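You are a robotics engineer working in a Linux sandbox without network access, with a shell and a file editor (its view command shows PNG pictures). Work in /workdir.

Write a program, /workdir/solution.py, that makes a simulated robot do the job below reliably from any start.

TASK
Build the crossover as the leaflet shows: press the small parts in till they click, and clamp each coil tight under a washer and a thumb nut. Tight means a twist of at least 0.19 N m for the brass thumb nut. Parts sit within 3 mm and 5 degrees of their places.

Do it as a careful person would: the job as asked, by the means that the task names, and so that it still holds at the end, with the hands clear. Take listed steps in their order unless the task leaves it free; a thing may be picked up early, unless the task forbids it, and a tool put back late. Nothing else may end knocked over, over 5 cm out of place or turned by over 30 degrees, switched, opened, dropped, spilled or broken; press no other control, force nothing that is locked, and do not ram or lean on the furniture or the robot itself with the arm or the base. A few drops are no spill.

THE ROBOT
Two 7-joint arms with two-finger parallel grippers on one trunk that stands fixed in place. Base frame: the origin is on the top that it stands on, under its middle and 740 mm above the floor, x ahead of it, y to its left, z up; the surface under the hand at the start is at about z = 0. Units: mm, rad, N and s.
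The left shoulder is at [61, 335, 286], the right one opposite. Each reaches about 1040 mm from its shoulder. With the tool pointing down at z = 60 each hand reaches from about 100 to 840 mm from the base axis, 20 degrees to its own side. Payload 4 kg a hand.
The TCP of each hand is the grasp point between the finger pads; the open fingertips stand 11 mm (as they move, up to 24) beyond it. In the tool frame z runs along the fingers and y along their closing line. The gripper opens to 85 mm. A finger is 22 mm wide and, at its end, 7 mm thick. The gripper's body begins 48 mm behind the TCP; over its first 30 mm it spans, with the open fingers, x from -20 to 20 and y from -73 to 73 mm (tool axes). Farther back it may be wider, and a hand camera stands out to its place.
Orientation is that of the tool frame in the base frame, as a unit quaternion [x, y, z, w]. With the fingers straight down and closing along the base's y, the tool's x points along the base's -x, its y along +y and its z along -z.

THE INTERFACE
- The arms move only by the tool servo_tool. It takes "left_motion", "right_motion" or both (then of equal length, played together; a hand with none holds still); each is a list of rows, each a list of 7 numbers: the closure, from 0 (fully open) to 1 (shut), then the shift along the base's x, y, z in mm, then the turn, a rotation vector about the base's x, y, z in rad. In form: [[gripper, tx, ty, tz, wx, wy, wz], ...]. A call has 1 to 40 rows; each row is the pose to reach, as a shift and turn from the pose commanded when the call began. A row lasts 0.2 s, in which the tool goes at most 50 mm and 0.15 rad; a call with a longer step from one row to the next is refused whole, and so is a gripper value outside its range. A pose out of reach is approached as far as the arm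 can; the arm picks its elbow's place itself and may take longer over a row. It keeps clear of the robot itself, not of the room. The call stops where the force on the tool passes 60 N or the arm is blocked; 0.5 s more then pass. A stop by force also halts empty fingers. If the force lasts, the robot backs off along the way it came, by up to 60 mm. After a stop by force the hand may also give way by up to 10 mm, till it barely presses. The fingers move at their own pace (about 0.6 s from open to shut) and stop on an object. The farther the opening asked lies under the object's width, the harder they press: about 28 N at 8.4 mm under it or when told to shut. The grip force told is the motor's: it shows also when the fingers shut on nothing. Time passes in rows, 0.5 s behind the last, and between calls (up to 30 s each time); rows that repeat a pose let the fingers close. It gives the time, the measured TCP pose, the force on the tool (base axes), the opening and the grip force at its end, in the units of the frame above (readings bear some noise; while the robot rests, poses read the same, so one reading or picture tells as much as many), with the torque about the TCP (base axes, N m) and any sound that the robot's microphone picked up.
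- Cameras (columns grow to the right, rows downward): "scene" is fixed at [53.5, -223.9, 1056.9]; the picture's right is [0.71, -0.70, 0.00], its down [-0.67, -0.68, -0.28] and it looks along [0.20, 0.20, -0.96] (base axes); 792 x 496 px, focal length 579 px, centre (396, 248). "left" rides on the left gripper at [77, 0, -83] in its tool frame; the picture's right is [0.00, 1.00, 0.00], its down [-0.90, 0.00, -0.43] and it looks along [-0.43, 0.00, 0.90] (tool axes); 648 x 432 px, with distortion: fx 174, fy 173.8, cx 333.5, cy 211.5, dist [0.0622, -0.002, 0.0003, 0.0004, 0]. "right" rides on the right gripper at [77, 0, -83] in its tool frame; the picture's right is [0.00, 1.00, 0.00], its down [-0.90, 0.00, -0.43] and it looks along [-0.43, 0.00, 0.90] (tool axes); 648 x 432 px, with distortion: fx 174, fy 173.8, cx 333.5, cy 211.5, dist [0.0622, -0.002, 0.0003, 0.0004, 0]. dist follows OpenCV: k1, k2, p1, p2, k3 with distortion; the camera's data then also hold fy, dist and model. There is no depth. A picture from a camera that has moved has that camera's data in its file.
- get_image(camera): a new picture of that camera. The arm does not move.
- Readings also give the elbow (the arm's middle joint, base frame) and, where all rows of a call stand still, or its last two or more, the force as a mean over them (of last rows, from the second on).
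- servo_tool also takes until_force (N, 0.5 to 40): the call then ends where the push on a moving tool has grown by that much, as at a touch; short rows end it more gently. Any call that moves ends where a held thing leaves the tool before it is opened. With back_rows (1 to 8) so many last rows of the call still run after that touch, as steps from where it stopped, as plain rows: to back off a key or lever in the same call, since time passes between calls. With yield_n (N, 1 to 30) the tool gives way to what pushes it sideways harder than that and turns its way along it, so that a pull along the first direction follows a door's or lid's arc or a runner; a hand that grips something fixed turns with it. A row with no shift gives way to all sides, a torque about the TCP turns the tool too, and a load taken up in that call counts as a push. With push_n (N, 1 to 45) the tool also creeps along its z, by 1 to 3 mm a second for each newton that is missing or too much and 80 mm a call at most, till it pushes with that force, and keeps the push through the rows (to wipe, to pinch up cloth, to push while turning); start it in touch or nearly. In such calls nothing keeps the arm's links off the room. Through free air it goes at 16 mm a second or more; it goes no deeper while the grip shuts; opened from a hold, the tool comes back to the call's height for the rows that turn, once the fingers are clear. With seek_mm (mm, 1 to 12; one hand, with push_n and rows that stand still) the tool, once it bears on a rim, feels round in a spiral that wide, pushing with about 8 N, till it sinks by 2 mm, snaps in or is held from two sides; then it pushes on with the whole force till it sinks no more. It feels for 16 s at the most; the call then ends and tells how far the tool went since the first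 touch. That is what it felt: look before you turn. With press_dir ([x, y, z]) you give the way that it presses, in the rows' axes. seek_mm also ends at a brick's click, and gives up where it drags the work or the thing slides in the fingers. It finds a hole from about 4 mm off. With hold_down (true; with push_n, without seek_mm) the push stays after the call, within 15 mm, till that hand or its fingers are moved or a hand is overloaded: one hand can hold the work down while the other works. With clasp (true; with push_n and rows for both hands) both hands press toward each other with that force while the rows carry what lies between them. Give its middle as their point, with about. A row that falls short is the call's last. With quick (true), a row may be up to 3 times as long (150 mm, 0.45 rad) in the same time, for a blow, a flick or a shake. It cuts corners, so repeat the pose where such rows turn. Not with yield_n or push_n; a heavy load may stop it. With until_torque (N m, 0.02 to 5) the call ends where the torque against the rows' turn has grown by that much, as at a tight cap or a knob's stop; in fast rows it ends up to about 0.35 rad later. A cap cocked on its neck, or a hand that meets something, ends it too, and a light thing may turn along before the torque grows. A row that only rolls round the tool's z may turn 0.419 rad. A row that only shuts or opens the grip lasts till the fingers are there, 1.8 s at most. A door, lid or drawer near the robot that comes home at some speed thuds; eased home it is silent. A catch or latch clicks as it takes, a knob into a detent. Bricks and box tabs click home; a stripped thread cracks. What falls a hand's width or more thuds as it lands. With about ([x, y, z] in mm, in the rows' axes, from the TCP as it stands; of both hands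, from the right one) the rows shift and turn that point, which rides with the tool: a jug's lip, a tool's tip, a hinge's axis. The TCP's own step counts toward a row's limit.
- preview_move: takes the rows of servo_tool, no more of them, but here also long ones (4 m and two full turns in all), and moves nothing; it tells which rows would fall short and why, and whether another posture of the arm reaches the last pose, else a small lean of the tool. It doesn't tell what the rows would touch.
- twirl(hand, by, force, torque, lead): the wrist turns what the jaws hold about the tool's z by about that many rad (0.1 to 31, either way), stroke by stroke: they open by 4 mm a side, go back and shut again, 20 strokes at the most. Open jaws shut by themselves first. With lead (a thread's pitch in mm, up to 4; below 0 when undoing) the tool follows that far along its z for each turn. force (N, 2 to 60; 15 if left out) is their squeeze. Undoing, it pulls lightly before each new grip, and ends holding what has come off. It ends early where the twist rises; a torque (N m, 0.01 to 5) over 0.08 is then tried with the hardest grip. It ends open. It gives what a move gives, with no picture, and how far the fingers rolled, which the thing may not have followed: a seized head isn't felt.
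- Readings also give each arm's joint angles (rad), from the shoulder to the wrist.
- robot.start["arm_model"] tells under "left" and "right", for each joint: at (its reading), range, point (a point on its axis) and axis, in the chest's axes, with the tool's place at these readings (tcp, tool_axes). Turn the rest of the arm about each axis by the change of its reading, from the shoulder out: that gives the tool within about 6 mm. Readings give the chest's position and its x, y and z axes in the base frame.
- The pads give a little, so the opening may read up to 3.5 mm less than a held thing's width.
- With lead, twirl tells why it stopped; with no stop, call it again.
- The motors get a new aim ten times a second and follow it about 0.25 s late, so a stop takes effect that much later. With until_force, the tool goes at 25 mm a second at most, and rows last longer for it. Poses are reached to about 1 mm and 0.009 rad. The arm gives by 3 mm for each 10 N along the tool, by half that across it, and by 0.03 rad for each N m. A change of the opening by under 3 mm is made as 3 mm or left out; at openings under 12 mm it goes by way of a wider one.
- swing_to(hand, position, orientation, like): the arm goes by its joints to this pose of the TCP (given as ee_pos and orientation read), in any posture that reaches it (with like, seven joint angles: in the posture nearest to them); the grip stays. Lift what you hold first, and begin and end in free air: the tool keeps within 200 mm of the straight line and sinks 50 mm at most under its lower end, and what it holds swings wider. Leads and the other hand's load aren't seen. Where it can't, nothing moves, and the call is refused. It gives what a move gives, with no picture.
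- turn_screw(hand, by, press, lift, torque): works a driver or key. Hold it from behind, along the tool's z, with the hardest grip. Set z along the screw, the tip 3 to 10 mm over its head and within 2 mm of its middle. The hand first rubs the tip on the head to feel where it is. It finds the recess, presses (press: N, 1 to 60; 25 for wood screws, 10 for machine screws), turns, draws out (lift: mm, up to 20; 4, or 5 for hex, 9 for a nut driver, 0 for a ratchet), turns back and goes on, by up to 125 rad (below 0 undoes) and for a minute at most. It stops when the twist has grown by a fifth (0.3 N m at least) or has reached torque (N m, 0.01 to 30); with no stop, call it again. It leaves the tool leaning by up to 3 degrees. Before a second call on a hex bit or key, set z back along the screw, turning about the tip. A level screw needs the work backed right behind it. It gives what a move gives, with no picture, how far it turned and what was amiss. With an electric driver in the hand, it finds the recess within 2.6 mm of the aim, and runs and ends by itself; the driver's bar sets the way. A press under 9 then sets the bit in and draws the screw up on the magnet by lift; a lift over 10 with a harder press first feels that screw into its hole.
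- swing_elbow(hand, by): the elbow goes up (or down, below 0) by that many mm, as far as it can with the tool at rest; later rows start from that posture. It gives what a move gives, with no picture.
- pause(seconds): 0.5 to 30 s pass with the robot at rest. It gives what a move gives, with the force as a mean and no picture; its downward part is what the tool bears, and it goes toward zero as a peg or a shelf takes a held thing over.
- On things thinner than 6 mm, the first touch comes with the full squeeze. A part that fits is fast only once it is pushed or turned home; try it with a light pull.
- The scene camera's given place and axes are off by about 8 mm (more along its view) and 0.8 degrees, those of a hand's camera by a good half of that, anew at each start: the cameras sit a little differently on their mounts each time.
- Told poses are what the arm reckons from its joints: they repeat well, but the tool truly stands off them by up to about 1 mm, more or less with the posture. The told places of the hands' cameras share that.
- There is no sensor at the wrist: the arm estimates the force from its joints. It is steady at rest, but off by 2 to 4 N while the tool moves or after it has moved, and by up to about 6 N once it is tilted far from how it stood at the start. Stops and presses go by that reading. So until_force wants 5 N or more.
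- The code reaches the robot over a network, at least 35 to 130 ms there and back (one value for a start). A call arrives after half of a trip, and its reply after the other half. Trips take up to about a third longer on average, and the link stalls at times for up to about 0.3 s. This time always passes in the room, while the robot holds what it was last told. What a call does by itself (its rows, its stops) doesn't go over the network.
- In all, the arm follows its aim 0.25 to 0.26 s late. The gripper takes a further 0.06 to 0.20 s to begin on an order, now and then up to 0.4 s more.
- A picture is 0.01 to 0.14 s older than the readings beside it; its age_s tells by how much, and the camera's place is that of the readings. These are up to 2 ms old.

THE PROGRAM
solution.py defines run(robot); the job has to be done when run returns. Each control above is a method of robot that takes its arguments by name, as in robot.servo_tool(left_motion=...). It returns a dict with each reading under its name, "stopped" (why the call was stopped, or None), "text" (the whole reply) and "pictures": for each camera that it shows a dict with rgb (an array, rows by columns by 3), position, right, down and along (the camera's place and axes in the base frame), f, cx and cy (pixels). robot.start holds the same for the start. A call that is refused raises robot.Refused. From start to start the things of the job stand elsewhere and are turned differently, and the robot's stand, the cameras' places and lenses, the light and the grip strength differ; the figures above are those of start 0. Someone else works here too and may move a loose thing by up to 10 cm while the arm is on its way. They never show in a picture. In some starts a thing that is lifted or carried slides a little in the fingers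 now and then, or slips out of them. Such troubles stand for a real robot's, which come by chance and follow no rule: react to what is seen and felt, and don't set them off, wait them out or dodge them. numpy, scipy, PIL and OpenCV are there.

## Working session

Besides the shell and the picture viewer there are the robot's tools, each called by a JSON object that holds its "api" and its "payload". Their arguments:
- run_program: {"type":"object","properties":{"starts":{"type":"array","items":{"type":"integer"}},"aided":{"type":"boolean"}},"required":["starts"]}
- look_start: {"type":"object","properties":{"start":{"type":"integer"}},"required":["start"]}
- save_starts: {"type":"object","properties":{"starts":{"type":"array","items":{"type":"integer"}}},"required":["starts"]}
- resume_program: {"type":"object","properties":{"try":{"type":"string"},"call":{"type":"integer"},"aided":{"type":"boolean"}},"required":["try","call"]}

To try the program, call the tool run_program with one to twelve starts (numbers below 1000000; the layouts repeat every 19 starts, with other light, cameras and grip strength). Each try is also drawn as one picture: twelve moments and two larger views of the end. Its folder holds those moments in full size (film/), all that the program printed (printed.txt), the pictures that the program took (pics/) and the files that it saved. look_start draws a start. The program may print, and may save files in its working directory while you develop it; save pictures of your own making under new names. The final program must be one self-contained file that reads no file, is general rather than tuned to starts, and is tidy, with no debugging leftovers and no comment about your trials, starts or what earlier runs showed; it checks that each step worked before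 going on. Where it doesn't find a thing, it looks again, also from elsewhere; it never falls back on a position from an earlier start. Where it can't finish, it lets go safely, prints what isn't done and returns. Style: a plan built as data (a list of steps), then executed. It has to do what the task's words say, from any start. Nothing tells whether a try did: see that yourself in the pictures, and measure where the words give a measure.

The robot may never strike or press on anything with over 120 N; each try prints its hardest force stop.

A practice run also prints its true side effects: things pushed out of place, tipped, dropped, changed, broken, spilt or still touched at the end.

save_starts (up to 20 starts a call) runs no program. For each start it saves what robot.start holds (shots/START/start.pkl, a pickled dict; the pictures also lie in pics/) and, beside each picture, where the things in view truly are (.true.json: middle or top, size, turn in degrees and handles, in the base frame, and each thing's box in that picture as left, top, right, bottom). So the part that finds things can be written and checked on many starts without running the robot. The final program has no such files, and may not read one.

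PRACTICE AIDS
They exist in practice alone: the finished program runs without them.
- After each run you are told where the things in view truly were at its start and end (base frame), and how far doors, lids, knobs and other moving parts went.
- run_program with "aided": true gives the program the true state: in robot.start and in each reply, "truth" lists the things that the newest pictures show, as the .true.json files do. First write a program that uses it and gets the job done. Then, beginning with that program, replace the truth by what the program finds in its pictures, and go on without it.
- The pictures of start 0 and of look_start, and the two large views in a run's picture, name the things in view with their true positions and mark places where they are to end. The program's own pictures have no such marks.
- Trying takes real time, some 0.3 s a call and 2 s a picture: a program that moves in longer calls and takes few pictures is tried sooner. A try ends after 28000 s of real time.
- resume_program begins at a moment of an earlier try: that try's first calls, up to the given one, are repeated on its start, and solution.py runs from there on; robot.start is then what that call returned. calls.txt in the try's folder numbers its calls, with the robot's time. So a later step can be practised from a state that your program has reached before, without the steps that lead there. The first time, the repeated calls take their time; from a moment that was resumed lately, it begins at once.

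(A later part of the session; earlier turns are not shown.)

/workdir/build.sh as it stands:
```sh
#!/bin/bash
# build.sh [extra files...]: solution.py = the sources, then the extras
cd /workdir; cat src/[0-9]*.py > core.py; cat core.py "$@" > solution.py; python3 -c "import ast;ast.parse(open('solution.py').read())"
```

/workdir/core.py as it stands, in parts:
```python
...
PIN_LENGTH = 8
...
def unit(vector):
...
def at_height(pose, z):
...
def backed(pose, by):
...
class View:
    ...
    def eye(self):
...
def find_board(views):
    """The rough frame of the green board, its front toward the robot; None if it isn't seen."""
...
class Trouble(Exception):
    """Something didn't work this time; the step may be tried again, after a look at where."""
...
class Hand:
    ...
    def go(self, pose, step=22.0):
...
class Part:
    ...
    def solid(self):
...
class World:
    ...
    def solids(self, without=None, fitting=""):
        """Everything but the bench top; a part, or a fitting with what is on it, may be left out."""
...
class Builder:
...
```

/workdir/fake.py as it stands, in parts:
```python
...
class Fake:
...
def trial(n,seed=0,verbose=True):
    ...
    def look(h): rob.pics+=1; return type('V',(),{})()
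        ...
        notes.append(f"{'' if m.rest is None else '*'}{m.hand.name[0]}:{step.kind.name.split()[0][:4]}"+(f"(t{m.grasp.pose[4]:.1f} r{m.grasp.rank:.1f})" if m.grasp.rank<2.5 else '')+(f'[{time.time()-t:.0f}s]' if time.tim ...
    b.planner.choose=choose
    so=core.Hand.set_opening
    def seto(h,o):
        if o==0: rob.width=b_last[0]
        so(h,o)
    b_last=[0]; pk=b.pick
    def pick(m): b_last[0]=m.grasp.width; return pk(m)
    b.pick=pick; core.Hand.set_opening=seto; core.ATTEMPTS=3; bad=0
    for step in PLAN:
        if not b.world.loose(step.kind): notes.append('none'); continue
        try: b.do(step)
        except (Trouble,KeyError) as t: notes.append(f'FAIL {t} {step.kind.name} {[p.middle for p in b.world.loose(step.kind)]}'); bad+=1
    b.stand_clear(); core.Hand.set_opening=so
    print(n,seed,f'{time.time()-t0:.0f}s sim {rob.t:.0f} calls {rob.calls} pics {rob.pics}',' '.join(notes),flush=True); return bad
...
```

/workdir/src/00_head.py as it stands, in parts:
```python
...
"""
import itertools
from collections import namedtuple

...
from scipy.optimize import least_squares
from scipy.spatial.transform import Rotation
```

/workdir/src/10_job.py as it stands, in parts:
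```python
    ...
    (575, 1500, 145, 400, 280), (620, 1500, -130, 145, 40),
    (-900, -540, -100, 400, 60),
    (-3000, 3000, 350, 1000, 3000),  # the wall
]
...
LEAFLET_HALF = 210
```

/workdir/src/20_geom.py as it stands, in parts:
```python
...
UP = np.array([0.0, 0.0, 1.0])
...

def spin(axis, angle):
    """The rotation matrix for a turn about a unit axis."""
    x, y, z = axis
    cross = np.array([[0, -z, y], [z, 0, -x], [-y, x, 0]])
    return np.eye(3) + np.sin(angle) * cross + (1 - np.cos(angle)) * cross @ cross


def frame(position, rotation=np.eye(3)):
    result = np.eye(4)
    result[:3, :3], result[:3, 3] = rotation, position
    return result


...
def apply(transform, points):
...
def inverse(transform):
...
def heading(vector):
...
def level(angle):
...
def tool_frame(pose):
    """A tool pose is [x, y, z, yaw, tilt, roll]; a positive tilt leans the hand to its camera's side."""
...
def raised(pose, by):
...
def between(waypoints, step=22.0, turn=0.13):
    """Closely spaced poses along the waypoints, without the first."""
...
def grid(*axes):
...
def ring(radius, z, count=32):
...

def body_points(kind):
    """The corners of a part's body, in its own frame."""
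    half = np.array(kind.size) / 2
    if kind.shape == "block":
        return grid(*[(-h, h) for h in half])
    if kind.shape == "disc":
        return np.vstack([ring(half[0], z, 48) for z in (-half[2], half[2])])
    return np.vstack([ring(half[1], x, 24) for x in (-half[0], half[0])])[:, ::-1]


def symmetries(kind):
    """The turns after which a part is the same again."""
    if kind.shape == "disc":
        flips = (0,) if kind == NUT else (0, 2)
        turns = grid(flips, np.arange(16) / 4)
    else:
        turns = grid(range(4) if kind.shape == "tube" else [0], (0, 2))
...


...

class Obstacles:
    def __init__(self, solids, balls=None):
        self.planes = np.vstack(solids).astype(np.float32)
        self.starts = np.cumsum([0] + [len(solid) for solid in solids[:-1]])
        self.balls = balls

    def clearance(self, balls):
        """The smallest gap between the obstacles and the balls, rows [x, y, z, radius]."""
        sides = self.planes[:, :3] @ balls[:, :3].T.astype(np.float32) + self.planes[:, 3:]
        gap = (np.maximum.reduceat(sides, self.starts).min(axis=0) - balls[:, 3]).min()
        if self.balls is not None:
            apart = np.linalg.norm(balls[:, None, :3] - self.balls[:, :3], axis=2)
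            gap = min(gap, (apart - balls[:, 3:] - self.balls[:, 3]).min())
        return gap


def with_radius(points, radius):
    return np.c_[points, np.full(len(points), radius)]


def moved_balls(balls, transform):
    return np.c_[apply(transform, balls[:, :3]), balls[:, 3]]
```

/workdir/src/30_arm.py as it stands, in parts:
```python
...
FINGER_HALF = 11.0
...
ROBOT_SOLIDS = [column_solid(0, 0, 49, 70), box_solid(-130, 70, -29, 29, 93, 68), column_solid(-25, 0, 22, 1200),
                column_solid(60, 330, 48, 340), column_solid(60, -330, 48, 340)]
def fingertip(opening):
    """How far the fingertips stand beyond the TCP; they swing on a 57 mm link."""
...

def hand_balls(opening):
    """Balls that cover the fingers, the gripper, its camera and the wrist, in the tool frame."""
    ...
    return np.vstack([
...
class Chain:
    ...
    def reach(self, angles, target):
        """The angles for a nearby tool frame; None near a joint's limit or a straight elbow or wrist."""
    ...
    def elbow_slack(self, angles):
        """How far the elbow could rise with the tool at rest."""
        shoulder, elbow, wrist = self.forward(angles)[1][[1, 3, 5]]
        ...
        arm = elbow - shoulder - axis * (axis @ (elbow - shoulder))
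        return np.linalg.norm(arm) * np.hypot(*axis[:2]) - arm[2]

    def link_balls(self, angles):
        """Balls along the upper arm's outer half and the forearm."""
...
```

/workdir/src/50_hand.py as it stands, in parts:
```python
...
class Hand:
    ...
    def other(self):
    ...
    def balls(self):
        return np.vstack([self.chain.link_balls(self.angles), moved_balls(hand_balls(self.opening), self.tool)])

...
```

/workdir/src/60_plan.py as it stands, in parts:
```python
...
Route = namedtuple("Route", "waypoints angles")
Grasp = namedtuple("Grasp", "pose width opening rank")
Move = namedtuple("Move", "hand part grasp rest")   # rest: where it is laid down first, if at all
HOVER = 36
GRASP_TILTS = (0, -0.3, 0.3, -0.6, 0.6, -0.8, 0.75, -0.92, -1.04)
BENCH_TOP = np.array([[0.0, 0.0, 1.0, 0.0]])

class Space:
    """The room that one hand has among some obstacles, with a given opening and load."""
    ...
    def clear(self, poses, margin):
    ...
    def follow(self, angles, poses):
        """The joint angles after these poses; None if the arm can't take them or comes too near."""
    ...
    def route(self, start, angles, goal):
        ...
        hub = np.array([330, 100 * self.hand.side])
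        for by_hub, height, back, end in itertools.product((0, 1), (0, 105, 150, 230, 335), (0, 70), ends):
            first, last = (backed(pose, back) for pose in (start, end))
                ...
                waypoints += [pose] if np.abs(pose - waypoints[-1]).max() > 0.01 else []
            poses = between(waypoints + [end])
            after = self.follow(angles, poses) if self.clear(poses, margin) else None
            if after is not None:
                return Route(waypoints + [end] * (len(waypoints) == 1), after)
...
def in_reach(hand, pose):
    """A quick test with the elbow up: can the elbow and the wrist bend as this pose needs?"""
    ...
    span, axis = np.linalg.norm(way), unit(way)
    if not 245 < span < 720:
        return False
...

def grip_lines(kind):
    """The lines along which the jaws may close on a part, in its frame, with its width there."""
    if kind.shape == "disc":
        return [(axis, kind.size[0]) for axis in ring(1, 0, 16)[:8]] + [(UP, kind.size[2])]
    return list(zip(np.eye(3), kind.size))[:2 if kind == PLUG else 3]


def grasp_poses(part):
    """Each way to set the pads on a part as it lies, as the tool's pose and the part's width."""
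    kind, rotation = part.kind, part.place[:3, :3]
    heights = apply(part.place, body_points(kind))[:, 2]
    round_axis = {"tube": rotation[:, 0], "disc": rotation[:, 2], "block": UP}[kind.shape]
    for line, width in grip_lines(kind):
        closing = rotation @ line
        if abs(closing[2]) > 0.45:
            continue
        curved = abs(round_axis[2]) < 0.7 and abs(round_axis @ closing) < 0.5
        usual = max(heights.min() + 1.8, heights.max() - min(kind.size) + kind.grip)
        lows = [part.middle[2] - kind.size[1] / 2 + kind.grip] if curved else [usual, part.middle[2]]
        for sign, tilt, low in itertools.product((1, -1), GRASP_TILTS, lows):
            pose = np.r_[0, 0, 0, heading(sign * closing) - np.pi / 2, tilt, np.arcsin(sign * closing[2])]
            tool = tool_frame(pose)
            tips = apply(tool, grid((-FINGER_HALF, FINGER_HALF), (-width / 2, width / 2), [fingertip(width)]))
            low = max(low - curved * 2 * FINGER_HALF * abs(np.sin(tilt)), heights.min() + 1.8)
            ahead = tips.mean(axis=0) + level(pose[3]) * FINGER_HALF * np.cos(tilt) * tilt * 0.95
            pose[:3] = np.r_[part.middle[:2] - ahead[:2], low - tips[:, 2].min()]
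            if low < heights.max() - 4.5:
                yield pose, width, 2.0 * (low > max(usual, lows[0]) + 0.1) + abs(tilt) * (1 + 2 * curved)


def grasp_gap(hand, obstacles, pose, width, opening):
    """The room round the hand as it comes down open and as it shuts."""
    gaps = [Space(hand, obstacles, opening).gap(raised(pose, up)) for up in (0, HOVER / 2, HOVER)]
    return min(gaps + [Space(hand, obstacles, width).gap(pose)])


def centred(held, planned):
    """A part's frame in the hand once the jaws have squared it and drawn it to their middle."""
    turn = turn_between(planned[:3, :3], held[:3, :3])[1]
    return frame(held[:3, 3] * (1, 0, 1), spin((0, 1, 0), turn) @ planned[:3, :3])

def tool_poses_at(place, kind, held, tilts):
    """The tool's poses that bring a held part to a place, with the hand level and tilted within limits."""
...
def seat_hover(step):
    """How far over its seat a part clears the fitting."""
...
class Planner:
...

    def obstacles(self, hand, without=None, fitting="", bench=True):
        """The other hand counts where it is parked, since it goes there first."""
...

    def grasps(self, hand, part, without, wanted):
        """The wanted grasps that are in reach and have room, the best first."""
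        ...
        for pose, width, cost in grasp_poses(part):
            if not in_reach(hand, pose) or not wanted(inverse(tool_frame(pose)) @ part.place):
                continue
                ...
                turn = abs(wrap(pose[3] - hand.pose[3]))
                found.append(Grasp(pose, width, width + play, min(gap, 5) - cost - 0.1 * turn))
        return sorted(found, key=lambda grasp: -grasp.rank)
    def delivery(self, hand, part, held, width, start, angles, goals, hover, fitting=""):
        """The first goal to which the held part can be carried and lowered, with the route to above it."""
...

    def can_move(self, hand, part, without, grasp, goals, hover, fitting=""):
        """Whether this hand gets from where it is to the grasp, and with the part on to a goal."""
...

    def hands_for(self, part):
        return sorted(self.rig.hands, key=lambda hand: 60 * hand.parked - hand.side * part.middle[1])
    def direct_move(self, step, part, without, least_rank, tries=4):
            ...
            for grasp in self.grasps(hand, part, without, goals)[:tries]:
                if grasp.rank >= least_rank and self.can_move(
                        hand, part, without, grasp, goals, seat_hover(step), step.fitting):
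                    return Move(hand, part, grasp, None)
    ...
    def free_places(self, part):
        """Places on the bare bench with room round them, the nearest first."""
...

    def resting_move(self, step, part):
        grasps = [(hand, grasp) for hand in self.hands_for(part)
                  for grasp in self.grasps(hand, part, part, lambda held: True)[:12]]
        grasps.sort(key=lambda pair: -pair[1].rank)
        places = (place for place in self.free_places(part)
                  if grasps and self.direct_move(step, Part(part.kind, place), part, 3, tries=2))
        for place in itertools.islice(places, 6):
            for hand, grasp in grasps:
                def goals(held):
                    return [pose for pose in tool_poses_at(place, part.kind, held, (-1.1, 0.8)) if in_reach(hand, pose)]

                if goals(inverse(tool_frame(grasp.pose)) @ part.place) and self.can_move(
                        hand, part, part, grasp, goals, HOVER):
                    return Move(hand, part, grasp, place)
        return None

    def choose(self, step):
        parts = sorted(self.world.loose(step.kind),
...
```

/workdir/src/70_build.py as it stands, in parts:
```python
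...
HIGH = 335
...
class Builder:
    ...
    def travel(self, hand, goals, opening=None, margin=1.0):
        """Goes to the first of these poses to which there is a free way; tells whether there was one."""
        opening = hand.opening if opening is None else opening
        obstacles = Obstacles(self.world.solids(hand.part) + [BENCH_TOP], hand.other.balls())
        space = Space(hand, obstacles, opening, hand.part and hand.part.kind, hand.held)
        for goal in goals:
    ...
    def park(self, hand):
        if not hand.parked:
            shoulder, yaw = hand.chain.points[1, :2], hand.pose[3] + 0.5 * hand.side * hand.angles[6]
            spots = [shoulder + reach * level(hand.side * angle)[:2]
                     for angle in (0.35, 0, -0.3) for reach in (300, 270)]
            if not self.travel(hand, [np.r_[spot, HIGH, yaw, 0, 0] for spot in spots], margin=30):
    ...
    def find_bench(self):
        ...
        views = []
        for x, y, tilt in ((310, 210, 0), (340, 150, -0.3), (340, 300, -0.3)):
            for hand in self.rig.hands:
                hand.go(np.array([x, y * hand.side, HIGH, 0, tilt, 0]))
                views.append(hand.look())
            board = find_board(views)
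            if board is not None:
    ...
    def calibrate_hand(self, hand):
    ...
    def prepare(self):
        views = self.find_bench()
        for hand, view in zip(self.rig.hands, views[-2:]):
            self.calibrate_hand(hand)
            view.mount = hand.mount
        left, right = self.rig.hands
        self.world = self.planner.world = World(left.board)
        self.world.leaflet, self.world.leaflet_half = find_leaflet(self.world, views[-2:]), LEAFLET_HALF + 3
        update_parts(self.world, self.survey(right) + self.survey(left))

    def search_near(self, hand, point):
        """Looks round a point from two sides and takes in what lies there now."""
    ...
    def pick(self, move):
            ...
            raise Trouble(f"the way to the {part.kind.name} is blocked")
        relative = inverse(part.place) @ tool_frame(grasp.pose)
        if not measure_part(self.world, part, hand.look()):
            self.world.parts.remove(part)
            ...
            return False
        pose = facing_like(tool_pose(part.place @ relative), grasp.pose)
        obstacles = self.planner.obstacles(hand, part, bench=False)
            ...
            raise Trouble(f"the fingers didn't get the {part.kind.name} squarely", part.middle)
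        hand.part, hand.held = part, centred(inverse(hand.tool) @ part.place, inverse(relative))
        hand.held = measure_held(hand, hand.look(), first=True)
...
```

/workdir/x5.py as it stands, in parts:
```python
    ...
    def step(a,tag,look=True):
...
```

```bash
cd /workdir && python3 - <<'E'
import re
s=open('src/00_head.py').read()
s=s.replace("import itertools\n","import functools\nimport itertools\n").replace("from scipy.spatial.transform","from scipy.spatial.distance import cdist\nfrom scipy.spatial.transform")
open('src/00_head.py','w').write(s)
s=open('src/20_geom.py').read()
a=s.index('def spin('); b=s.index('def frame(')
s=s[:a]+'''def spin(axis, angle):
    """The rotation matrix for a turn about a unit axis."""
    return cv2.Rodrigues(np.multiply(axis, float(angle)))[0]


'''+s[b:]
a=s.index('class Obstacles'); b=s.index('def with_radius')
s=s[:a]+'''class Obstacles:
    """Solids, and the balls of the other arm. A ball is a row [x, y, z, radius]."""
    FAR = 60.0

    def __init__(self, solids, balls=None):
        self.planes, self.balls = np.vstack(solids), balls
        self.counts = np.array([len(solid) for solid in solids])
        self.starts = np.cumsum(self.counts) - self.counts

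    def clearance(self, balls):
        """The smallest gap to these balls, up to FAR."""
        middles, radii, normals = balls[:, :3], balls[:, 3:], self.planes[:, :3]
        low, high = (middles - radii).min(axis=0), (middles + radii).max(axis=0)
        bounds = (normals @ (high + low) - np.abs(normals) @ (high - low)) / 2 + self.planes[:, 3]
        near = np.maximum.reduceat(bounds, self.starts) < self.FAR
        gap = self.FAR
        if near.any():
            planes, counts = self.planes[np.repeat(near, self.counts)], self.counts[near]
            sides = middles @ planes[:, :3].T + planes[:, 3]
            gap = min(gap, (np.maximum.reduceat(sides, np.cumsum(counts) - counts, axis=1) - radii).min())
        if self.balls is not None:
            gap = min(gap, (cdist(middles, self.balls[:, :3]) - radii - self.balls[:, 3]).min())
        return gap


'''+s[b:]
s=s.replace("def symmetries(kind):","@functools.cache\ndef symmetries(kind):").replace("def body_points(kind):","@functools.cache\ndef body_points(kind):")
open('src/20_geom.py','w').write(s)
s=open('src/30_arm.py').read()
s=s.replace("def hand_balls(opening):","@functools.cache\ndef hand_balls(opening):")
open('src/30_arm.py','w').write(s)
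s=open('src/50_hand.py').read()
s=s.replace("return np.vstack([self.chain.link_balls(self.angles), moved_balls(hand_balls(self.opening), self.tool)])",
"""hand = np.array([[0, 0, -20, 65], [0, 0, -70, 78], [50, 0, -110, 65], *hand_balls(0)[hand_balls(0)[:, 3] > 40]])
        return np.vstack([self.chain.link_balls(self.angles), moved_balls(hand, self.tool)])""")
open('src/50_hand.py','w').write(s)
s=open('src/60_plan.py').read()
s=s.replace('''            after = self.follow(angles, poses) if self.clear(poses, margin) else None
            if after is not None:''','''            after = self.follow(angles, poses) if self.clear(poses[::4], margin) else None
            if after is not None and self.clear(poses, margin):''')
s=s.replace("245 < span","264 < span")
a=s.index('def grip_lines'); b=s.index('def grasp_gap')
s=s[:a]+'''def grip_lines(kind):
    """Where the jaws may close on a part: the line and its middle in the part's frame, the width and a cost."""
    middle = np.zeros(3)
    if kind.shape == "disc":
        return [(line, middle, kind.size[0], 0) for line in ring(1, 0, 16)[:8]] + [(UP, middle, kind.size[2], 0)]
    lines = [(line, middle, width, 0) for line, width in zip(np.eye(3), kind.size)]
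    if 0 < kind.pitch < 2 * FINGER_HALF:
        lines[2] = (UP, -UP * PIN_LENGTH / 2, kind.size[2] + PIN_LENGTH, 3)
    return lines


def grasp_poses(part):
    """Each way to set the pads on a part as it lies: the tool's pose, the part's width and a cost."""
    kind, rotation = part.kind, part.place[:3, :3]
    heights = apply(part.place, body_points(kind))[:, 2]
    lowest = heights.min() + 1.8
    round_axis = {"tube": rotation[:, 0], "disc": rotation[:, 2], "block": UP}[kind.shape]
    for line, middle, width, cost in grip_lines(kind):
        closing, middle = rotation @ line, apply(part.place, middle)
        if abs(closing[2]) > 0.45:
            continue
        curved = abs(round_axis[2]) < 0.7 and abs(round_axis @ closing) < 0.5
        if curved:
            lows = [middle[2] - kind.size[1] / 2 + kind.grip]
        else:
            lows = [max(lowest, heights.max() - min(kind.size) + kind.grip), middle[2] + 1]
        for sign, tilt, low in itertools.product((1, -1), GRASP_TILTS, lows):
            if low > heights.max() - 4.5 or kind.pitch and line[2] and abs(tilt) > 0.6:
                continue
            pose = np.array([0, 0, 0, heading(sign * closing) - np.pi / 2, tilt, np.arcsin(sign * closing[2])])
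            tips = grid((-FINGER_HALF, FINGER_HALF), (-width / 2, width / 2), [fingertip(width)])
            tips = apply(tool_frame(pose), tips)
            pose[:2] = (middle - tips.mean(axis=0) - level(pose[3]) * FINGER_HALF * np.cos(tilt) * tilt)[:2]
            pose[2] = max(low - curved * 2 * FINGER_HALF * abs(np.sin(tilt)), lowest) - tips[:, 2].min()
            yield pose, width, cost + 2 * (low > lows[0]) + abs(tilt) * (2 if curved else 1)


'''+s[b:]
s=s.replace("return frame(held[:3, 3] * (1, 0, 1), spin","return frame((held[0, 3], planned[1, 3], held[2, 3]), spin")
a=s.index('    def can_move'); b=s.index('    def hands_for')
s=s[:a]+'''    def approach(self, hand, part, without, grasp):
        """The pose and the angles at which the hand would hold the part just lifted; None if it can't."""
        obstacles = Obstacles(self.world.solids(without) + [part.solid(), BENCH_TOP], self.other_arm(hand))
        space = Space(hand, obstacles, grasp.opening)
        route = space.route(hand.pose, hand.angles, raised(grasp.pose, HOVER))
        if route:
            above = route.waypoints[-1]
            angles = space.follow(route.angles, between([above, raised(above, -HOVER), above]))
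            if angles is not None:
                return above, angles
        return None

'''+s[b:]
a=s.index('    def obstacles('); b=s.index('    def grasps(')
s=s[:a]+'''    @staticmethod
    def other_arm(hand):
        """The other arm counts where it is parked, since it goes there first."""
        return hand.other.balls() if hand.other.parked_balls is None else hand.other.parked_balls

    def obstacles(self, hand, without=None, fitting="", bench=True):
        return Obstacles(self.world.solids(without, fitting) + [BENCH_TOP] * bench, self.other_arm(hand))

'''+s[b:]
s=s.replace('''                found.append(Grasp(pose, width, width + play, min(gap, 5) - cost - 0.1 * turn))''','''                found.append(Grasp(pose, held, width, width + play, min(gap, 5) - cost - 0.1 * turn))''')
s=s.replace('''            if not in_reach(hand, pose) or not wanted(inverse(tool_frame(pose)) @ part.place):''','''            held = inverse(tool_frame(pose)) @ part.place
            if not in_reach(hand, pose) or not wanted(held):''')
s=s.replace('"pose width opening rank"','"pose held width opening rank"')
s=s.replace('''                if grasp.rank >= least_rank and self.can_move(
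                        hand, part, without, grasp, goals, seat_hover(step), step.fitting):''','''                lifted = grasp.rank >= least_rank and self.approach(hand, part, without, grasp)
                if lifted and self.delivery(hand, without, grasp.held, grasp.width, *lifted,
                                            goals(grasp.held), seat_hover(step), step.fitting):''')
a=s.index('    def resting_move'); b=s.index('    def choose')
s=s[:a]+'''    def resting_move(self, step, part):
        grasps = [(hand, grasp) for hand in self.hands_for(part)
                  for grasp in self.grasps(hand, part, part, lambda held: True)]
        grasps.sort(key=lambda pair: -pair[1].rank)
        good = (place for place in self.free_places(part)[:400]
                if self.direct_move(step, Part(part.kind, place), part, 3, tries=2))
        for (hand, grasp), places in zip(grasps[:24], itertools.tee(good, 24)):
            lifted = self.approach(hand, part, part, grasp)
            for place in itertools.islice(places, 8 if lifted else 0):
                goals = tool_poses_at(place, part.kind, grasp.held, RESTING_TILTS)
                if self.delivery(hand, part, grasp.held, grasp.width, *lifted, goals, HOVER):
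                    return Move(hand, part, grasp, place)
        return None

'''+s[b:]
s=s.replace("BENCH_TOP = ","RESTING_TILTS = (-1.1, 0.8)\nBENCH_TOP = ")
open('src/60_plan.py','w').write(s)
s=open('src/70_build.py').read()
s=s.replace("for angle in (0.35, 0, -0.3) for reach in (300, 270)]","for angle in (1.0, 1.5, 2.0, 0.4, 0) for reach in (300, 260)]").replace("(-1.1, 0.8)","RESTING_TILTS")
s=s.replace("        relative = inverse(part.place) @ tool_frame(grasp.pose)\n","").replace("part.place @ relative","part.place @ inverse(grasp.held)").replace("inverse(relative))","grasp.held)")
open('src/70_build.py','w').write(s)
E
./build.sh; export OPENBLAS_NUM_THREADS=1; (timeout 550 python3 fake.py 0 0 1 2 3 4 5 6 7 8 9 > v/f1.txt 2>&1 &) ; timeout 550 python3 fake.py 0 10 11 12 13 14 15 16 17 18 > v/f2.txt 2>&1; sleep 20; cat v/f1.txt v/f2.txt
```

```text
OUT: the right hand has no way out of the other's way
OUT: the right hand has no way out of the other's way
OUT: the right hand has no way out of the other's way
left stud: the right hand has no way out of the other's way
left stud: the right hand has no way out of the other's way
left stud: the right hand has no way out of the other's way
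right stud: the right hand has no way out of the other's way
right stud: the right hand has no way out of the other's way
right stud: the right hand has no way out of the other's way
left stud: the right hand has no way out of the other's way
left stud: the right hand has no way out of the other's way
left stud: the right hand has no way out of the other's way
right stud: the right hand has no way out of the other's way
right stud: the right hand has no way out of the other's way
right stud: the right hand has no way out of the other's way
left stud: the right hand has no way out of the other's way
left stud: the right hand has no way out of the other's way
left stud: the right hand has no way out of the other's way
right stud: the right hand has no way out of the other's way
right stud: the right hand has no way out of the other's way
right stud: the right hand has no way out of the other's way
the right hand has no way out of the other's way
0 0 33s sim 352 calls 166 pics 56 prep 0s/22p r:blue *r:yell[4s] l:yell r:red *l:resi l:resi *l:resi[5s] l:resi l:fuse r:term *l:term(t-0.3 r1.7) *l:term(t-0.3 r1.7)[4s] *l:term(t-0.3 r1.7)[4s] FAIL the terminal plug could not be fitted terminal plug [array([ 419.95, -153.37,    7.5 ])] l:larg l:larg l:larg FAIL the large coil could not be fitted large coil [array([207.,  44.,  13.])] l:smal l:smal l:smal FAIL the small coil could not be fitted small coil [array([531., 335.,  10.])] l:wash l:wash l:wash FAIL the washer could not be fitted washer [array([429., 192.,   4.]), array([197., 178.,   4.])] l:wash l:wash l:wash FAIL the washer could not be fitted washer [array([429., 192.,   4.]), array([197., 178.,   4.])] l:thum l:thum l:thum FAIL the thumb nut could not be fitted thumb nut [array([485. , 184. ,   7.5]), array([311. , 302.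 ,   7.5])] l:thum l:thum l:thum FAIL the thumb nut could not be fitted thumb nut [array([485. , 184. ,   7.5]), array([311. , 302. ,   7.5])]
10 0 21s sim 620 calls 294 pics 90 prep 1s/20p *l:blue l:blue l:yell r:red *r:resi *l:resi[3s] l:resi *r:resi[4s] *l:resi r:resi r:fuse r:term(t-0.9 r1.8) r:term l:larg l:smal *l:wash l:wash *l:wash r:wash l:thum l:thum
11 0 21s sim 570 calls 272 pics 83 prep 2s/19p l:blue l:yell r:red *l:resi[4s] r:resi *l:resi *l:resi l:resi *l:fuse l:fuse l:term *l:term l:term *l:larg[7s] r:larg l:smal l:wash none l:thum r:thum
Traceback (most recent call last):
  File "/workdir/fake.py", line 84, in <module>
    for n in sys.argv[2:]: trial(int(n),seed)
                           ~~~~~^^^^^^^^^^^^^
  File "/workdir/fake.py", line 59, in trial
    b=Builder(rob); t0=time.time(); b.prepare(); notes=[f'prep {time.time()-t0:.0f}s/{rob.pics}p']
                                    ~~~~~~~~~^^
  File "/workdir/core.py", line 1052, in prepare
    self.calibrate_hand(hand)
    ~~~~~~~~~~~~~~~~~~~^^^^^^
  File "/workdir/core.py", line 1031, in calibrate_hand
    self.park(hand.other)
    ~~~~~~~~~^^^^^^^^^^^^
  File "/workdir/core.py", line 998, in park
    raise Trouble(f"the {hand.name} hand has no way out of the other's way")
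core.Trouble: the left hand has no way out of the other's way
```

```bash
cd /workdir && cat > t9.py <<'E'
from fake import *
import fake
op=Builder.park
def park(s,h):
    try: op(s,h)
    except Trouble:
        print('PARK',h.name,h.pose,h.angles)
        sp=Space(h,Obstacles(s.world.solids()+[BENCH_TOP],h.other.balls()),h.opening)
        for a in (1,1.5,2,.4,0):
            g=np.r_[h.chain.points[1,:2]+300*level(h.side*a)[:2],335,h.pose[3]+.5*h.side*h.angles[6],0,0]
            print(a,in_reach(h,g),sp.gap(g),sp.gap(h.pose))
        ps=between([h.pose,at_height(h.pose,335),g]); q=h.angles
        for p in ps[::2]:
            q=h.chain.reach(q,tool_frame(p)); print(p,q,round(sp.gap(p)),q is not None and round(sp.obstacles.clearance(h.chain.link_balls(q))))
            if q is None: break
        sys.exit()
Builder.park=park
trial(int(sys.argv[1]))
E
export OPENBLAS_NUM_THREADS=1; python3 t9.py 0; python3 t9.py 12; cut -c1-600 v/f1.txt | tail -n +24 | uniq
```

```text
PARK right [341.76 100.    91.19   3.14   0.53   0.  ] [-2.3  -0.97 -2.92  1.16 -0.51  1.49 -0.51]
1 True 60.0 26.974473619707425
1.5 True 60.0 26.974473619707425
2 True 60.0 26.974473619707425
0.4 True 60.0 26.974473619707425
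0 True 60.0 26.974473619707425
[341.76 100.   111.5    3.14   0.53   0.  ] [-2.3  -0.95 -2.91  1.14 -0.5   1.52 -0.52] 47 60
[341.76 100.   152.14   3.14   0.53   0.  ] [-2.3  -0.9  -2.91  1.1  -0.49  1.6  -0.56] 60 60
[341.76 100.   192.78   3.14   0.53   0.  ] [-2.3  -0.86 -2.91  1.05 -0.49  1.69 -0.6 ] 60 60
[341.76 100.   233.41   3.14   0.53   0.  ] [-2.31 -0.83 -2.91  0.98 -0.49  1.78 -0.64] 60 60
[341.76 100.   274.05   3.14   0.53   0.  ] [-2.32 -0.8  -2.92  0.89 -0.49  1.88 -0.68] 60 60
[341.76 100.   314.68   3.14   0.53   0.  ] None 60 False
PARK left [243.88 -10.24 100.    -2.9   -0.1    0.  ] [ 1.15  0.47 -0.01  2.03  0.17  0.63 -1.54]
1 True -102.17714716133344 59.87018405498693
1.5 True -35.66503525410212 59.87018405498693
2 True 60.0 59.87018405498693
0.4 True -87.0534155847107 59.87018405498693
0 True -21.19080234745502 59.87018405498693
[243.88 -10.24 121.36  -2.9   -0.1    0.  ] [ 1.14  0.43 -0.02  2.    0.16  0.7  -1.52] 60 60
[243.88 -10.24 164.09  -2.9   -0.1    0.  ] [ 1.13  0.35 -0.03  1.94  0.15  0.83 -1.5 ] 60 60
[243.88 -10.24 206.82  -2.9   -0.1    0.  ] [ 1.12  0.29 -0.03  1.87  0.13  0.97 -1.47] 60 60
[243.88 -10.24 249.55  -2.9   -0.1    0.  ] [ 1.12  0.24 -0.04  1.79  0.12  1.1  -1.45] 60 60
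[243.88 -10.24 292.27  -2.9   -0.1    0.  ] [ 1.12  0.2  -0.04  1.69  0.11  1.24 -1.44] 60 60
[243.88 -10.24 335.    -2.9   -0.1    0.  ] [ 1.12  0.17 -0.04  1.58  0.11  1.37 -1.42] 60 60
[257.07  30.24 335.    -2.99  -0.09   0.  ] [ 1.04  0.1  -0.02  1.67  0.09  1.34 -1.23] 60 60
[270.26  70.71 335.    -3.08  -0.08   0.  ] [ 0.97  0.03  0.02  1.74  0.07  1.33 -1.02] 60 60
[283.45 111.19 335.    -3.17  -0.06   0.  ] [ 0.9  -0.02  0.08  1.8   0.05  1.33 -0.8 ] 60 60
[296.64 151.66 335.    -3.26  -0.05   0.  ] [ 0.83 -0.07  0.15  1.83  0.04  1.33 -0.57] 60 60
[309.83 192.14 335.    -3.35  -0.04   0.  ] [ 0.77 -0.09  0.23  1.86  0.04  1.34 -0.34] 60 60
[323.02 232.61 335.    -3.44  -0.03   0.  ] [ 0.72 -0.1   0.33  1.86  0.04  1.35 -0.1 ] 60 60
[336.21 273.09 335.    -3.53  -0.02   0.  ] [ 0.67 -0.1   0.43  1.85  0.04  1.36  0.14] 38 49
[349.4  313.56 335.    -3.62  -0.01   0.  ] [ 0.62 -0.07  0.53  1.83  0.03  1.37  0.38] -2 10
R2: the left hand has no way out of the other's way
IN: the way to the terminal plug is blocked
OUT: the way to the terminal plug is blocked
1 0 34s sim 458 calls 228 pics 76 prep 0s/22p r:blue r:yell *r:red(t0.3 r0.4) l:red *l:resi l:resi *r:resi[6s] *r:resi[6s] *l:resi[5s] FAIL the resistor could not be fitted resistor [array([ 220. , -220. ,    6.5])] l:fuse *l:term[3s] r:term r:term FAIL the terminal plug could not be fitted terminal plug [array([ 170.76, -286.8 ,    7.5 ]), array([ 220. , -100. ,    7.5])] r:term r:term r:term FAIL the terminal plug could not be fitted terminal plug [array([ 170.76, -286.8 ,    7.5 ]), array([ 220. , -100. ,    7.5])] l:larg r:smal r:wash l:wash l:thum *l:thum[5s] l:thum
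R2: the left hand has no way out of the other's way
2 A: the left hand has no way out of the other's way
left stud: the way to the washer is blocked
right stud: the right hand has no way out of the other's way
left stud: the right hand has no way out of the other's way
right stud: the right hand has no way out of the other's way
the right hand has no way out of the other's way
2 0 20s sim 424 calls 201 pics 66 prep 1s/22p l:blue l:yell *l:red l:red l:resi r:resi r:resi r:resi FAIL the resistor could not be fitted resistor [array([ 573.1, -238.1,    6.5])] r:fuse r:fuse r:fuse FAIL the fuse could not be fitted fuse [array([201., -42.,   6.])] l:term *l:term(t0.3 r1.5) *r:term r:term l:larg l:smal r:wash *r:wash r:wash *l:wash *l:wash *l:wash FAIL the washer could not be fitted washer [array([266., 404.,   4.])] l:thum l:thum l:thum FAIL the thumb nut could not be fitted thumb nut [array([319. , 371. ,   7.5]), array([204. , 316. ,   7.5])] l:thum l:thum l:thum FAIL t
   UNREACHABLE left [393.19 307.16 335.     0.     0.     0.  ] [ 0.76  0.1   0.83  1.69 -0.07  1.38 -3.05]
Traceback (most recent call last):
  File "/workdir/fake.py", line 84, in <module>
    for n in sys.argv[2:]: trial(int(n),seed)
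                           ~~~~~^^^^^^^^^^^^^
  File "/workdir/fake.py", line 59, in trial
    b=Builder(rob); t0=time.time(); b.prepare(); notes=[f'prep {time.time()-t0:.0f}s/{rob.pics}p']
                                    ~~~~~~~~~^^
  File "/workdir/core.py", line 1050, in prepare
    views = self.find_bench()
  File "/workdir/core.py", line 1021, in find_bench
    hand.go(np.array([x, y * hand.side, HIGH, 0, tilt, 0]))
    ~~~~~~~^^^^^^^^^^^^^^^^^^^^^^^^^^^^^^^^^^^^^^^^^^^^^^^^
  File "/workdir/core.py", line 595, in go
    self.drive([self.pose, facing_like(pose, self.pose)], step)
    ~~~~~~~~~~^^^^^^^^^^^^^^^^^^^^^^^^^^^^^^^^^^^^^^^^^^^^^^^^^
  File "/workdir/core.py", line 592, in drive
    raise Trouble(f"the {self.name} hand fell short")
core.Trouble: the left hand fell short
```

```bash
cd /workdir && python3 - <<'E'
s=open('src/10_job.py').read()
s=s.replace("    (-900, -540, -100, 400, 60),\n","    (-720, -540, -100, 400, 60), (-1500, -720, -100, 400, 280),  # the next bench's tray and tools\n")
open('src/10_job.py','w').write(s)
s=open('src/30_arm.py').read()
s=s.replace('''        """How far the elbow could rise with the tool at rest."""''','''        """How far the elbow could rise with the tool at rest; 0 where that would set the upper arm upright."""''')
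s=s.replace('''        return np.linalg.norm(arm) * np.hypot(*axis[:2]) - arm[2]''','''        top = elbow - arm + np.linalg.norm(arm) * unit(UP - axis * axis[2])
        return top[2] - elbow[2] if (top - shoulder)[:2] @ unit(axis[:2]) > 90 else 0''')
open('src/30_arm.py','w').write(s)
s=open('src/60_plan.py').read()
a=s.index('        for by_hub, height'); b=s.index('            poses = between(waypoints + [end])')
s=s[:a]+'''        leaning = [0, 1] if max(abs(start[4]), abs(goal[4])) > 0.35 else [0]
        for by_hub, upright, height, back, end in itertools.product((0, 1), leaning, HEIGHTS, (0, 70), ends):
            first, last = (backed(pose, back) for pose in (start, end))
            high = [at_height(pose, max(height, first[2], last[2])) for pose in (first, last)]
            over = [pose * (1, 1, 1, 1, 1 - upright, 1) for pose in high]
            middle = [np.r_[hub, (over[0][2:] + over[1][2:]) / 2]] * by_hub
            waypoints = [start]
            for pose in (first, high[0], over[0], *middle, over[1], high[1], last, end):
                waypoints += [pose] if np.abs(pose - waypoints[-1]).max() > 0.01 else []
'''+s[b:]
s=s.replace("HOVER = 36\n","HOVER = 36\nHEIGHTS = (0, 105, 150, 230, 335)\n")
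open('src/60_plan.py','w').write(s)
s=open('src/70_build.py').read()
a=s.index("            shoulder, yaw = hand.chain"); b=s.index("                raise Trouble(f\"the {hand.name} hand has no way out")
s=s[:a]+'''            shoulder, yaw = hand.chain.points[1, :3], hand.pose[3] + 0.5 * hand.side * hand.angles[6]
            spots = itertools.product((0.9, 0.5, 0.1, -0.2), (430, 340, 280), (0, 1.2, -1.2))
            poses = [np.r_[(shoulder + reach * level(hand.side * angle))[:2], HIGH, yaw + turn, 0, 0]
                     for angle, reach, turn in spots]
            if not self.travel(hand, poses, margin=30):
'''+s[b:]
s=s.replace('''        obstacles = Obstacles(self.world.solids(hand.part) + [BENCH_TOP], hand.other.balls())
''','''        solids = self.world.solids(hand.part) if self.world else ROBOT_SOLIDS
        obstacles = Obstacles(solids + [BENCH_TOP], hand.other.balls())
''')
s=s.replace('''        for x, y, tilt in ((310, 210, 0), (340, 150, -0.3), (340, 300, -0.3)):
            for hand in self.rig.hands:
                hand.go(np.array([x, y * hand.side, HIGH, 0, tilt, 0]))
''','''        for x, y, tilt in ((330, 150, -0.1), (360, 130, -0.4), (350, 260, -0.3)):
            for hand in sorted(self.rig.hands, key=lambda hand: hand.side * hand.pose[1]):
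                self.travel(hand, [np.array([x, y * hand.side, HIGH, yaw * hand.side, tilt, 0]) for yaw in (0, 0.4, 0.8)])
''')
s=s.replace("views.append(hand.look())\n            board = find_board(views)","""views.append((hand, hand.look()))
            board = find_board([view for _, view in views])""")
s=s.replace('''        for hand, view in zip(self.rig.hands, views[-2:]):
            self.calibrate_hand(hand)
            view.mount = hand.mount
        left, right = self.rig.hands
''','''        left, right = self.rig.hands
        self.calibrate_hand(left)
        self.calibrate_hand(right)
        for hand, view in views:
            view.mount = hand.mount
''').replace("find_leaflet(self.world, views[-2:]), LEAFLET_HALF + 3","find_leaflet(self.world, [view for _, view in views]), LEAFLET_HALF + 3")
open('src/70_build.py','w').write(s)
s=open('fake.py').read()
s=s.replace("core.ATTEMPTS=3","core.ATTEMPTS=5").replace("; bad+=1","; bad+=1; break")
s=s.replace("    for n in sys.argv[2:]: trial(int(n),seed)","""    for n in sys.argv[2:]:
        try: trial(int(n),seed)
        except Trouble as e: print(n,'CRASH',e)""")
open('fake.py','w').write(s)
E
cat > fk.sh <<'E'
export OPENBLAS_NUM_THREADS=1; cd /workdir; ./build.sh
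timeout 560 python3 fake.py $1 0 1 2 3 4 5 6 7 8 9 > v/f1.txt 2>&1 &
timeout 560 python3 fake.py $1 10 11 12 13 14 15 16 17 18 > v/f2.txt 2>&1; wait; cat v/f1.txt v/f2.txt | uniq | cut -c1-420
E
bash fk.sh 0
```

```text
OUT: the right hand has no way out of the other's way
0 0 56s sim 638 calls 310 pics 96 prep 0s/22p r:blue *r:yell l:yell *l:red l:red *l:resi l:resi *l:resi[9s] l:resi l:fuse *l:term[8s] l:term[3s] *r:term(t0.3 r1.7) *l:term[7s] *l:term[3s] *l:term[5s] l:term l:larg l:smal l:wash r:wash l:thum *r:thum[7s] l:thum
R2: the left hand has no way out of the other's way
OUT: the right hand has no way out of the other's way
the right hand has no way out of the other's way
1 0 67s sim 349 calls 167 pics 58 prep 0s/22p r:blue r:yell *r:red(t0.3 r0.4) l:red *l:resi l:resi *r:resi[11s] *r:resi[11s] *l:resi[10s] l:resi l:fuse *l:term[3s] r:term *l:term *l:term *l:term *l:term *l:term FAIL the terminal plug could not be fitted terminal plug [array([ 170.76, -286.8 ,    7.5 ])]
OUT: the way to the terminal plug is blocked
left stud: the right hand has no way out of the other's way
the right hand has no way out of the other's way
2 0 45s sim 355 calls 169 pics 60 prep 1s/22p l:blue l:yell *l:red l:red r:resi r:resi r:fuse *r:term(t0.3 r1.6) r:term *l:term[4s] *r:term(t-0.3 r1.6)[17s] r:term l:larg l:larg l:larg l:larg l:larg FAIL the large coil could not be fitted large coil [array([429., 313.,  13.])]
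3 0 9s sim 258 calls 113 pics 41 prep 1s/21p r:blue l:yell *l:red l:red *r:resi r:resi(t-1.0 r2.0) FAIL '6s' resistor [array([ 390.31, -309.94,    6.5 ])]
2 A: the way to the fuse is blocked
left stud: the right hand has no way out of the other's way
the right hand has no way out of the other's way
4 0 29s sim 470 calls 212 pics 66 prep 0s/22p r:blue(t0.0 r2.4) l:yell *r:red r:red *r:resi r:resi *r:resi r:resi l:fuse *l:fuse l:fuse *l:term r:term *r:term r:term l:larg l:larg l:larg l:larg l:larg FAIL the large coil could not be fitted large coil [array([333., 247.,  13.])]
left stud: the way to the thumb nut is blocked
5 0 25s sim 565 calls 263 pics 84 prep 0s/22p r:blue r:yell r:red r:resi none r:fuse *l:term[3s] l:term *l:term[3s] r:term l:larg *l:smal r:smal r:wash *l:wash l:wash *r:thum[7s] *l:thum[4s] r:thum r:thum
6 0 10s sim 367 calls 162 pics 56 prep 0s/22p r:blue r:yell r:red r:resi *l:resi r:resi r:fuse *l:term *l:term[5s] l:term FAIL '0s' terminal plug [array([ 292.81, -347.41,    7.5 ])]
R2: the left hand has no way out of the other's way
the left hand has no way out of the other's way
7 0 11s sim 245 calls 109 pics 42 prep 0s/22p r:blue r:yell *r:red(t0.0 r-0.1) r:red l:resi *l:resi r:resi r:resi r:resi r:resi FAIL the resistor could not be fitted resistor [array([ 180. , -300. ,    6.5])]
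6.8 uF: the way to the yellow capacitor is blocked
8 0 6s sim 147 calls 61 pics 26 prep 2s/20p *r:blue r:blue *l:yell FAIL '1s' yellow capacitor [array([ 209., -354.,   10.])]
R2: the right hand has no way out of the other's way
the right hand has no way out of the other's way
9 0 22s sim 196 calls 93 pics 39 prep 0s/21p r:blue r:yell r:red *r:resi r:resi *l:resi *l:resi *l:resi *l:resi *l:resi FAIL the resistor could not be fitted resistor [array([ 317.35, -312.63,    6.5 ])]
R1: the right hand has no way out of the other's way
the right hand has no way out of the other's way
10 0 32s sim 227 calls 100 pics 38 prep 0s/22p *r:blue l:blue l:yell r:red *r:resi *l:resi[4s] *l:resi[4s] *l:resi[4s] *l:resi[4s] FAIL the resistor could not be fitted resistor [array([ 562.24, -380.93,    6.5 ]), array([ 130. , -230. ,    6.5])]
11 0 31s sim 528 calls 258 pics 83 prep 0s/21p l:blue l:yell r:red r:resi *l:resi *l:resi l:resi *l:fuse l:fuse l:term *r:term[9s] r:term r:larg *l:smal[11s] l:smal l:wash none l:thum r:thum
12 CRASH the right hand has no way out of the other's way
13 0 42s sim 542 calls 279 pics 94 prep 1s/22p r:blue r:yell *r:red[8s] r:red *r:resi l:resi *l:resi l:resi l:fuse *l:term *l:term[6s] l:term *l:term[3s] l:term l:larg l:smal(t0.0 r2.4) l:wash *l:wash[6s] l:wash l:thum *l:thum[7s] l:thum
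14 0 1s sim 139 calls 53 pics 26 prep 0s/22p r:blue FAIL '0s' yellow capacitor [array([ 406., -254.,   10.])]
the left hand has no way out of the other's way
15 0 3s sim 97 calls 35 pics 22 prep 1s/22p FAIL '0s' blue capacitor [array([ 519., -193.,    8.])]
left stud: the left hand has no way out of the other's way
the left hand has no way out of the other's way
16 0 83s sim 486 calls 236 pics 73 prep 1s/21p *r:blue r:blue r:yell *r:red[7s] r:red *r:resi *r:resi[4s] r:resi *r:resi r:resi *r:fuse[6s] r:fuse *r:term r:term *r:term[4s] r:term *l:larg[17s] *l:larg[27s] r:larg r:larg r:larg FAIL the large coil could not be fitted large coil [array([290., 170.,  13.])]
17 0 41s sim 581 calls 287 pics 91 prep 0s/21p l:blue l:yell l:red *r:resi[8s] *r:resi r:resi *l:resi *l:resi[8s] l:resi(t-0.9 r1.8) l:fuse l:term *l:term l:term l:larg l:smal r:wash l:wash r:thum *l:thum *l:thum[7s] l:thum
18 0 15s sim 483 calls 220 pics 78 prep 0s/22p r:blue r:yell(t0.0 r2.2) r:red r:resi none r:fuse l:term(t-0.9 r1.6) *r:term[10s] *r:term r:term l:larg r:smal l:wash l:wash l:thum r:thum
```

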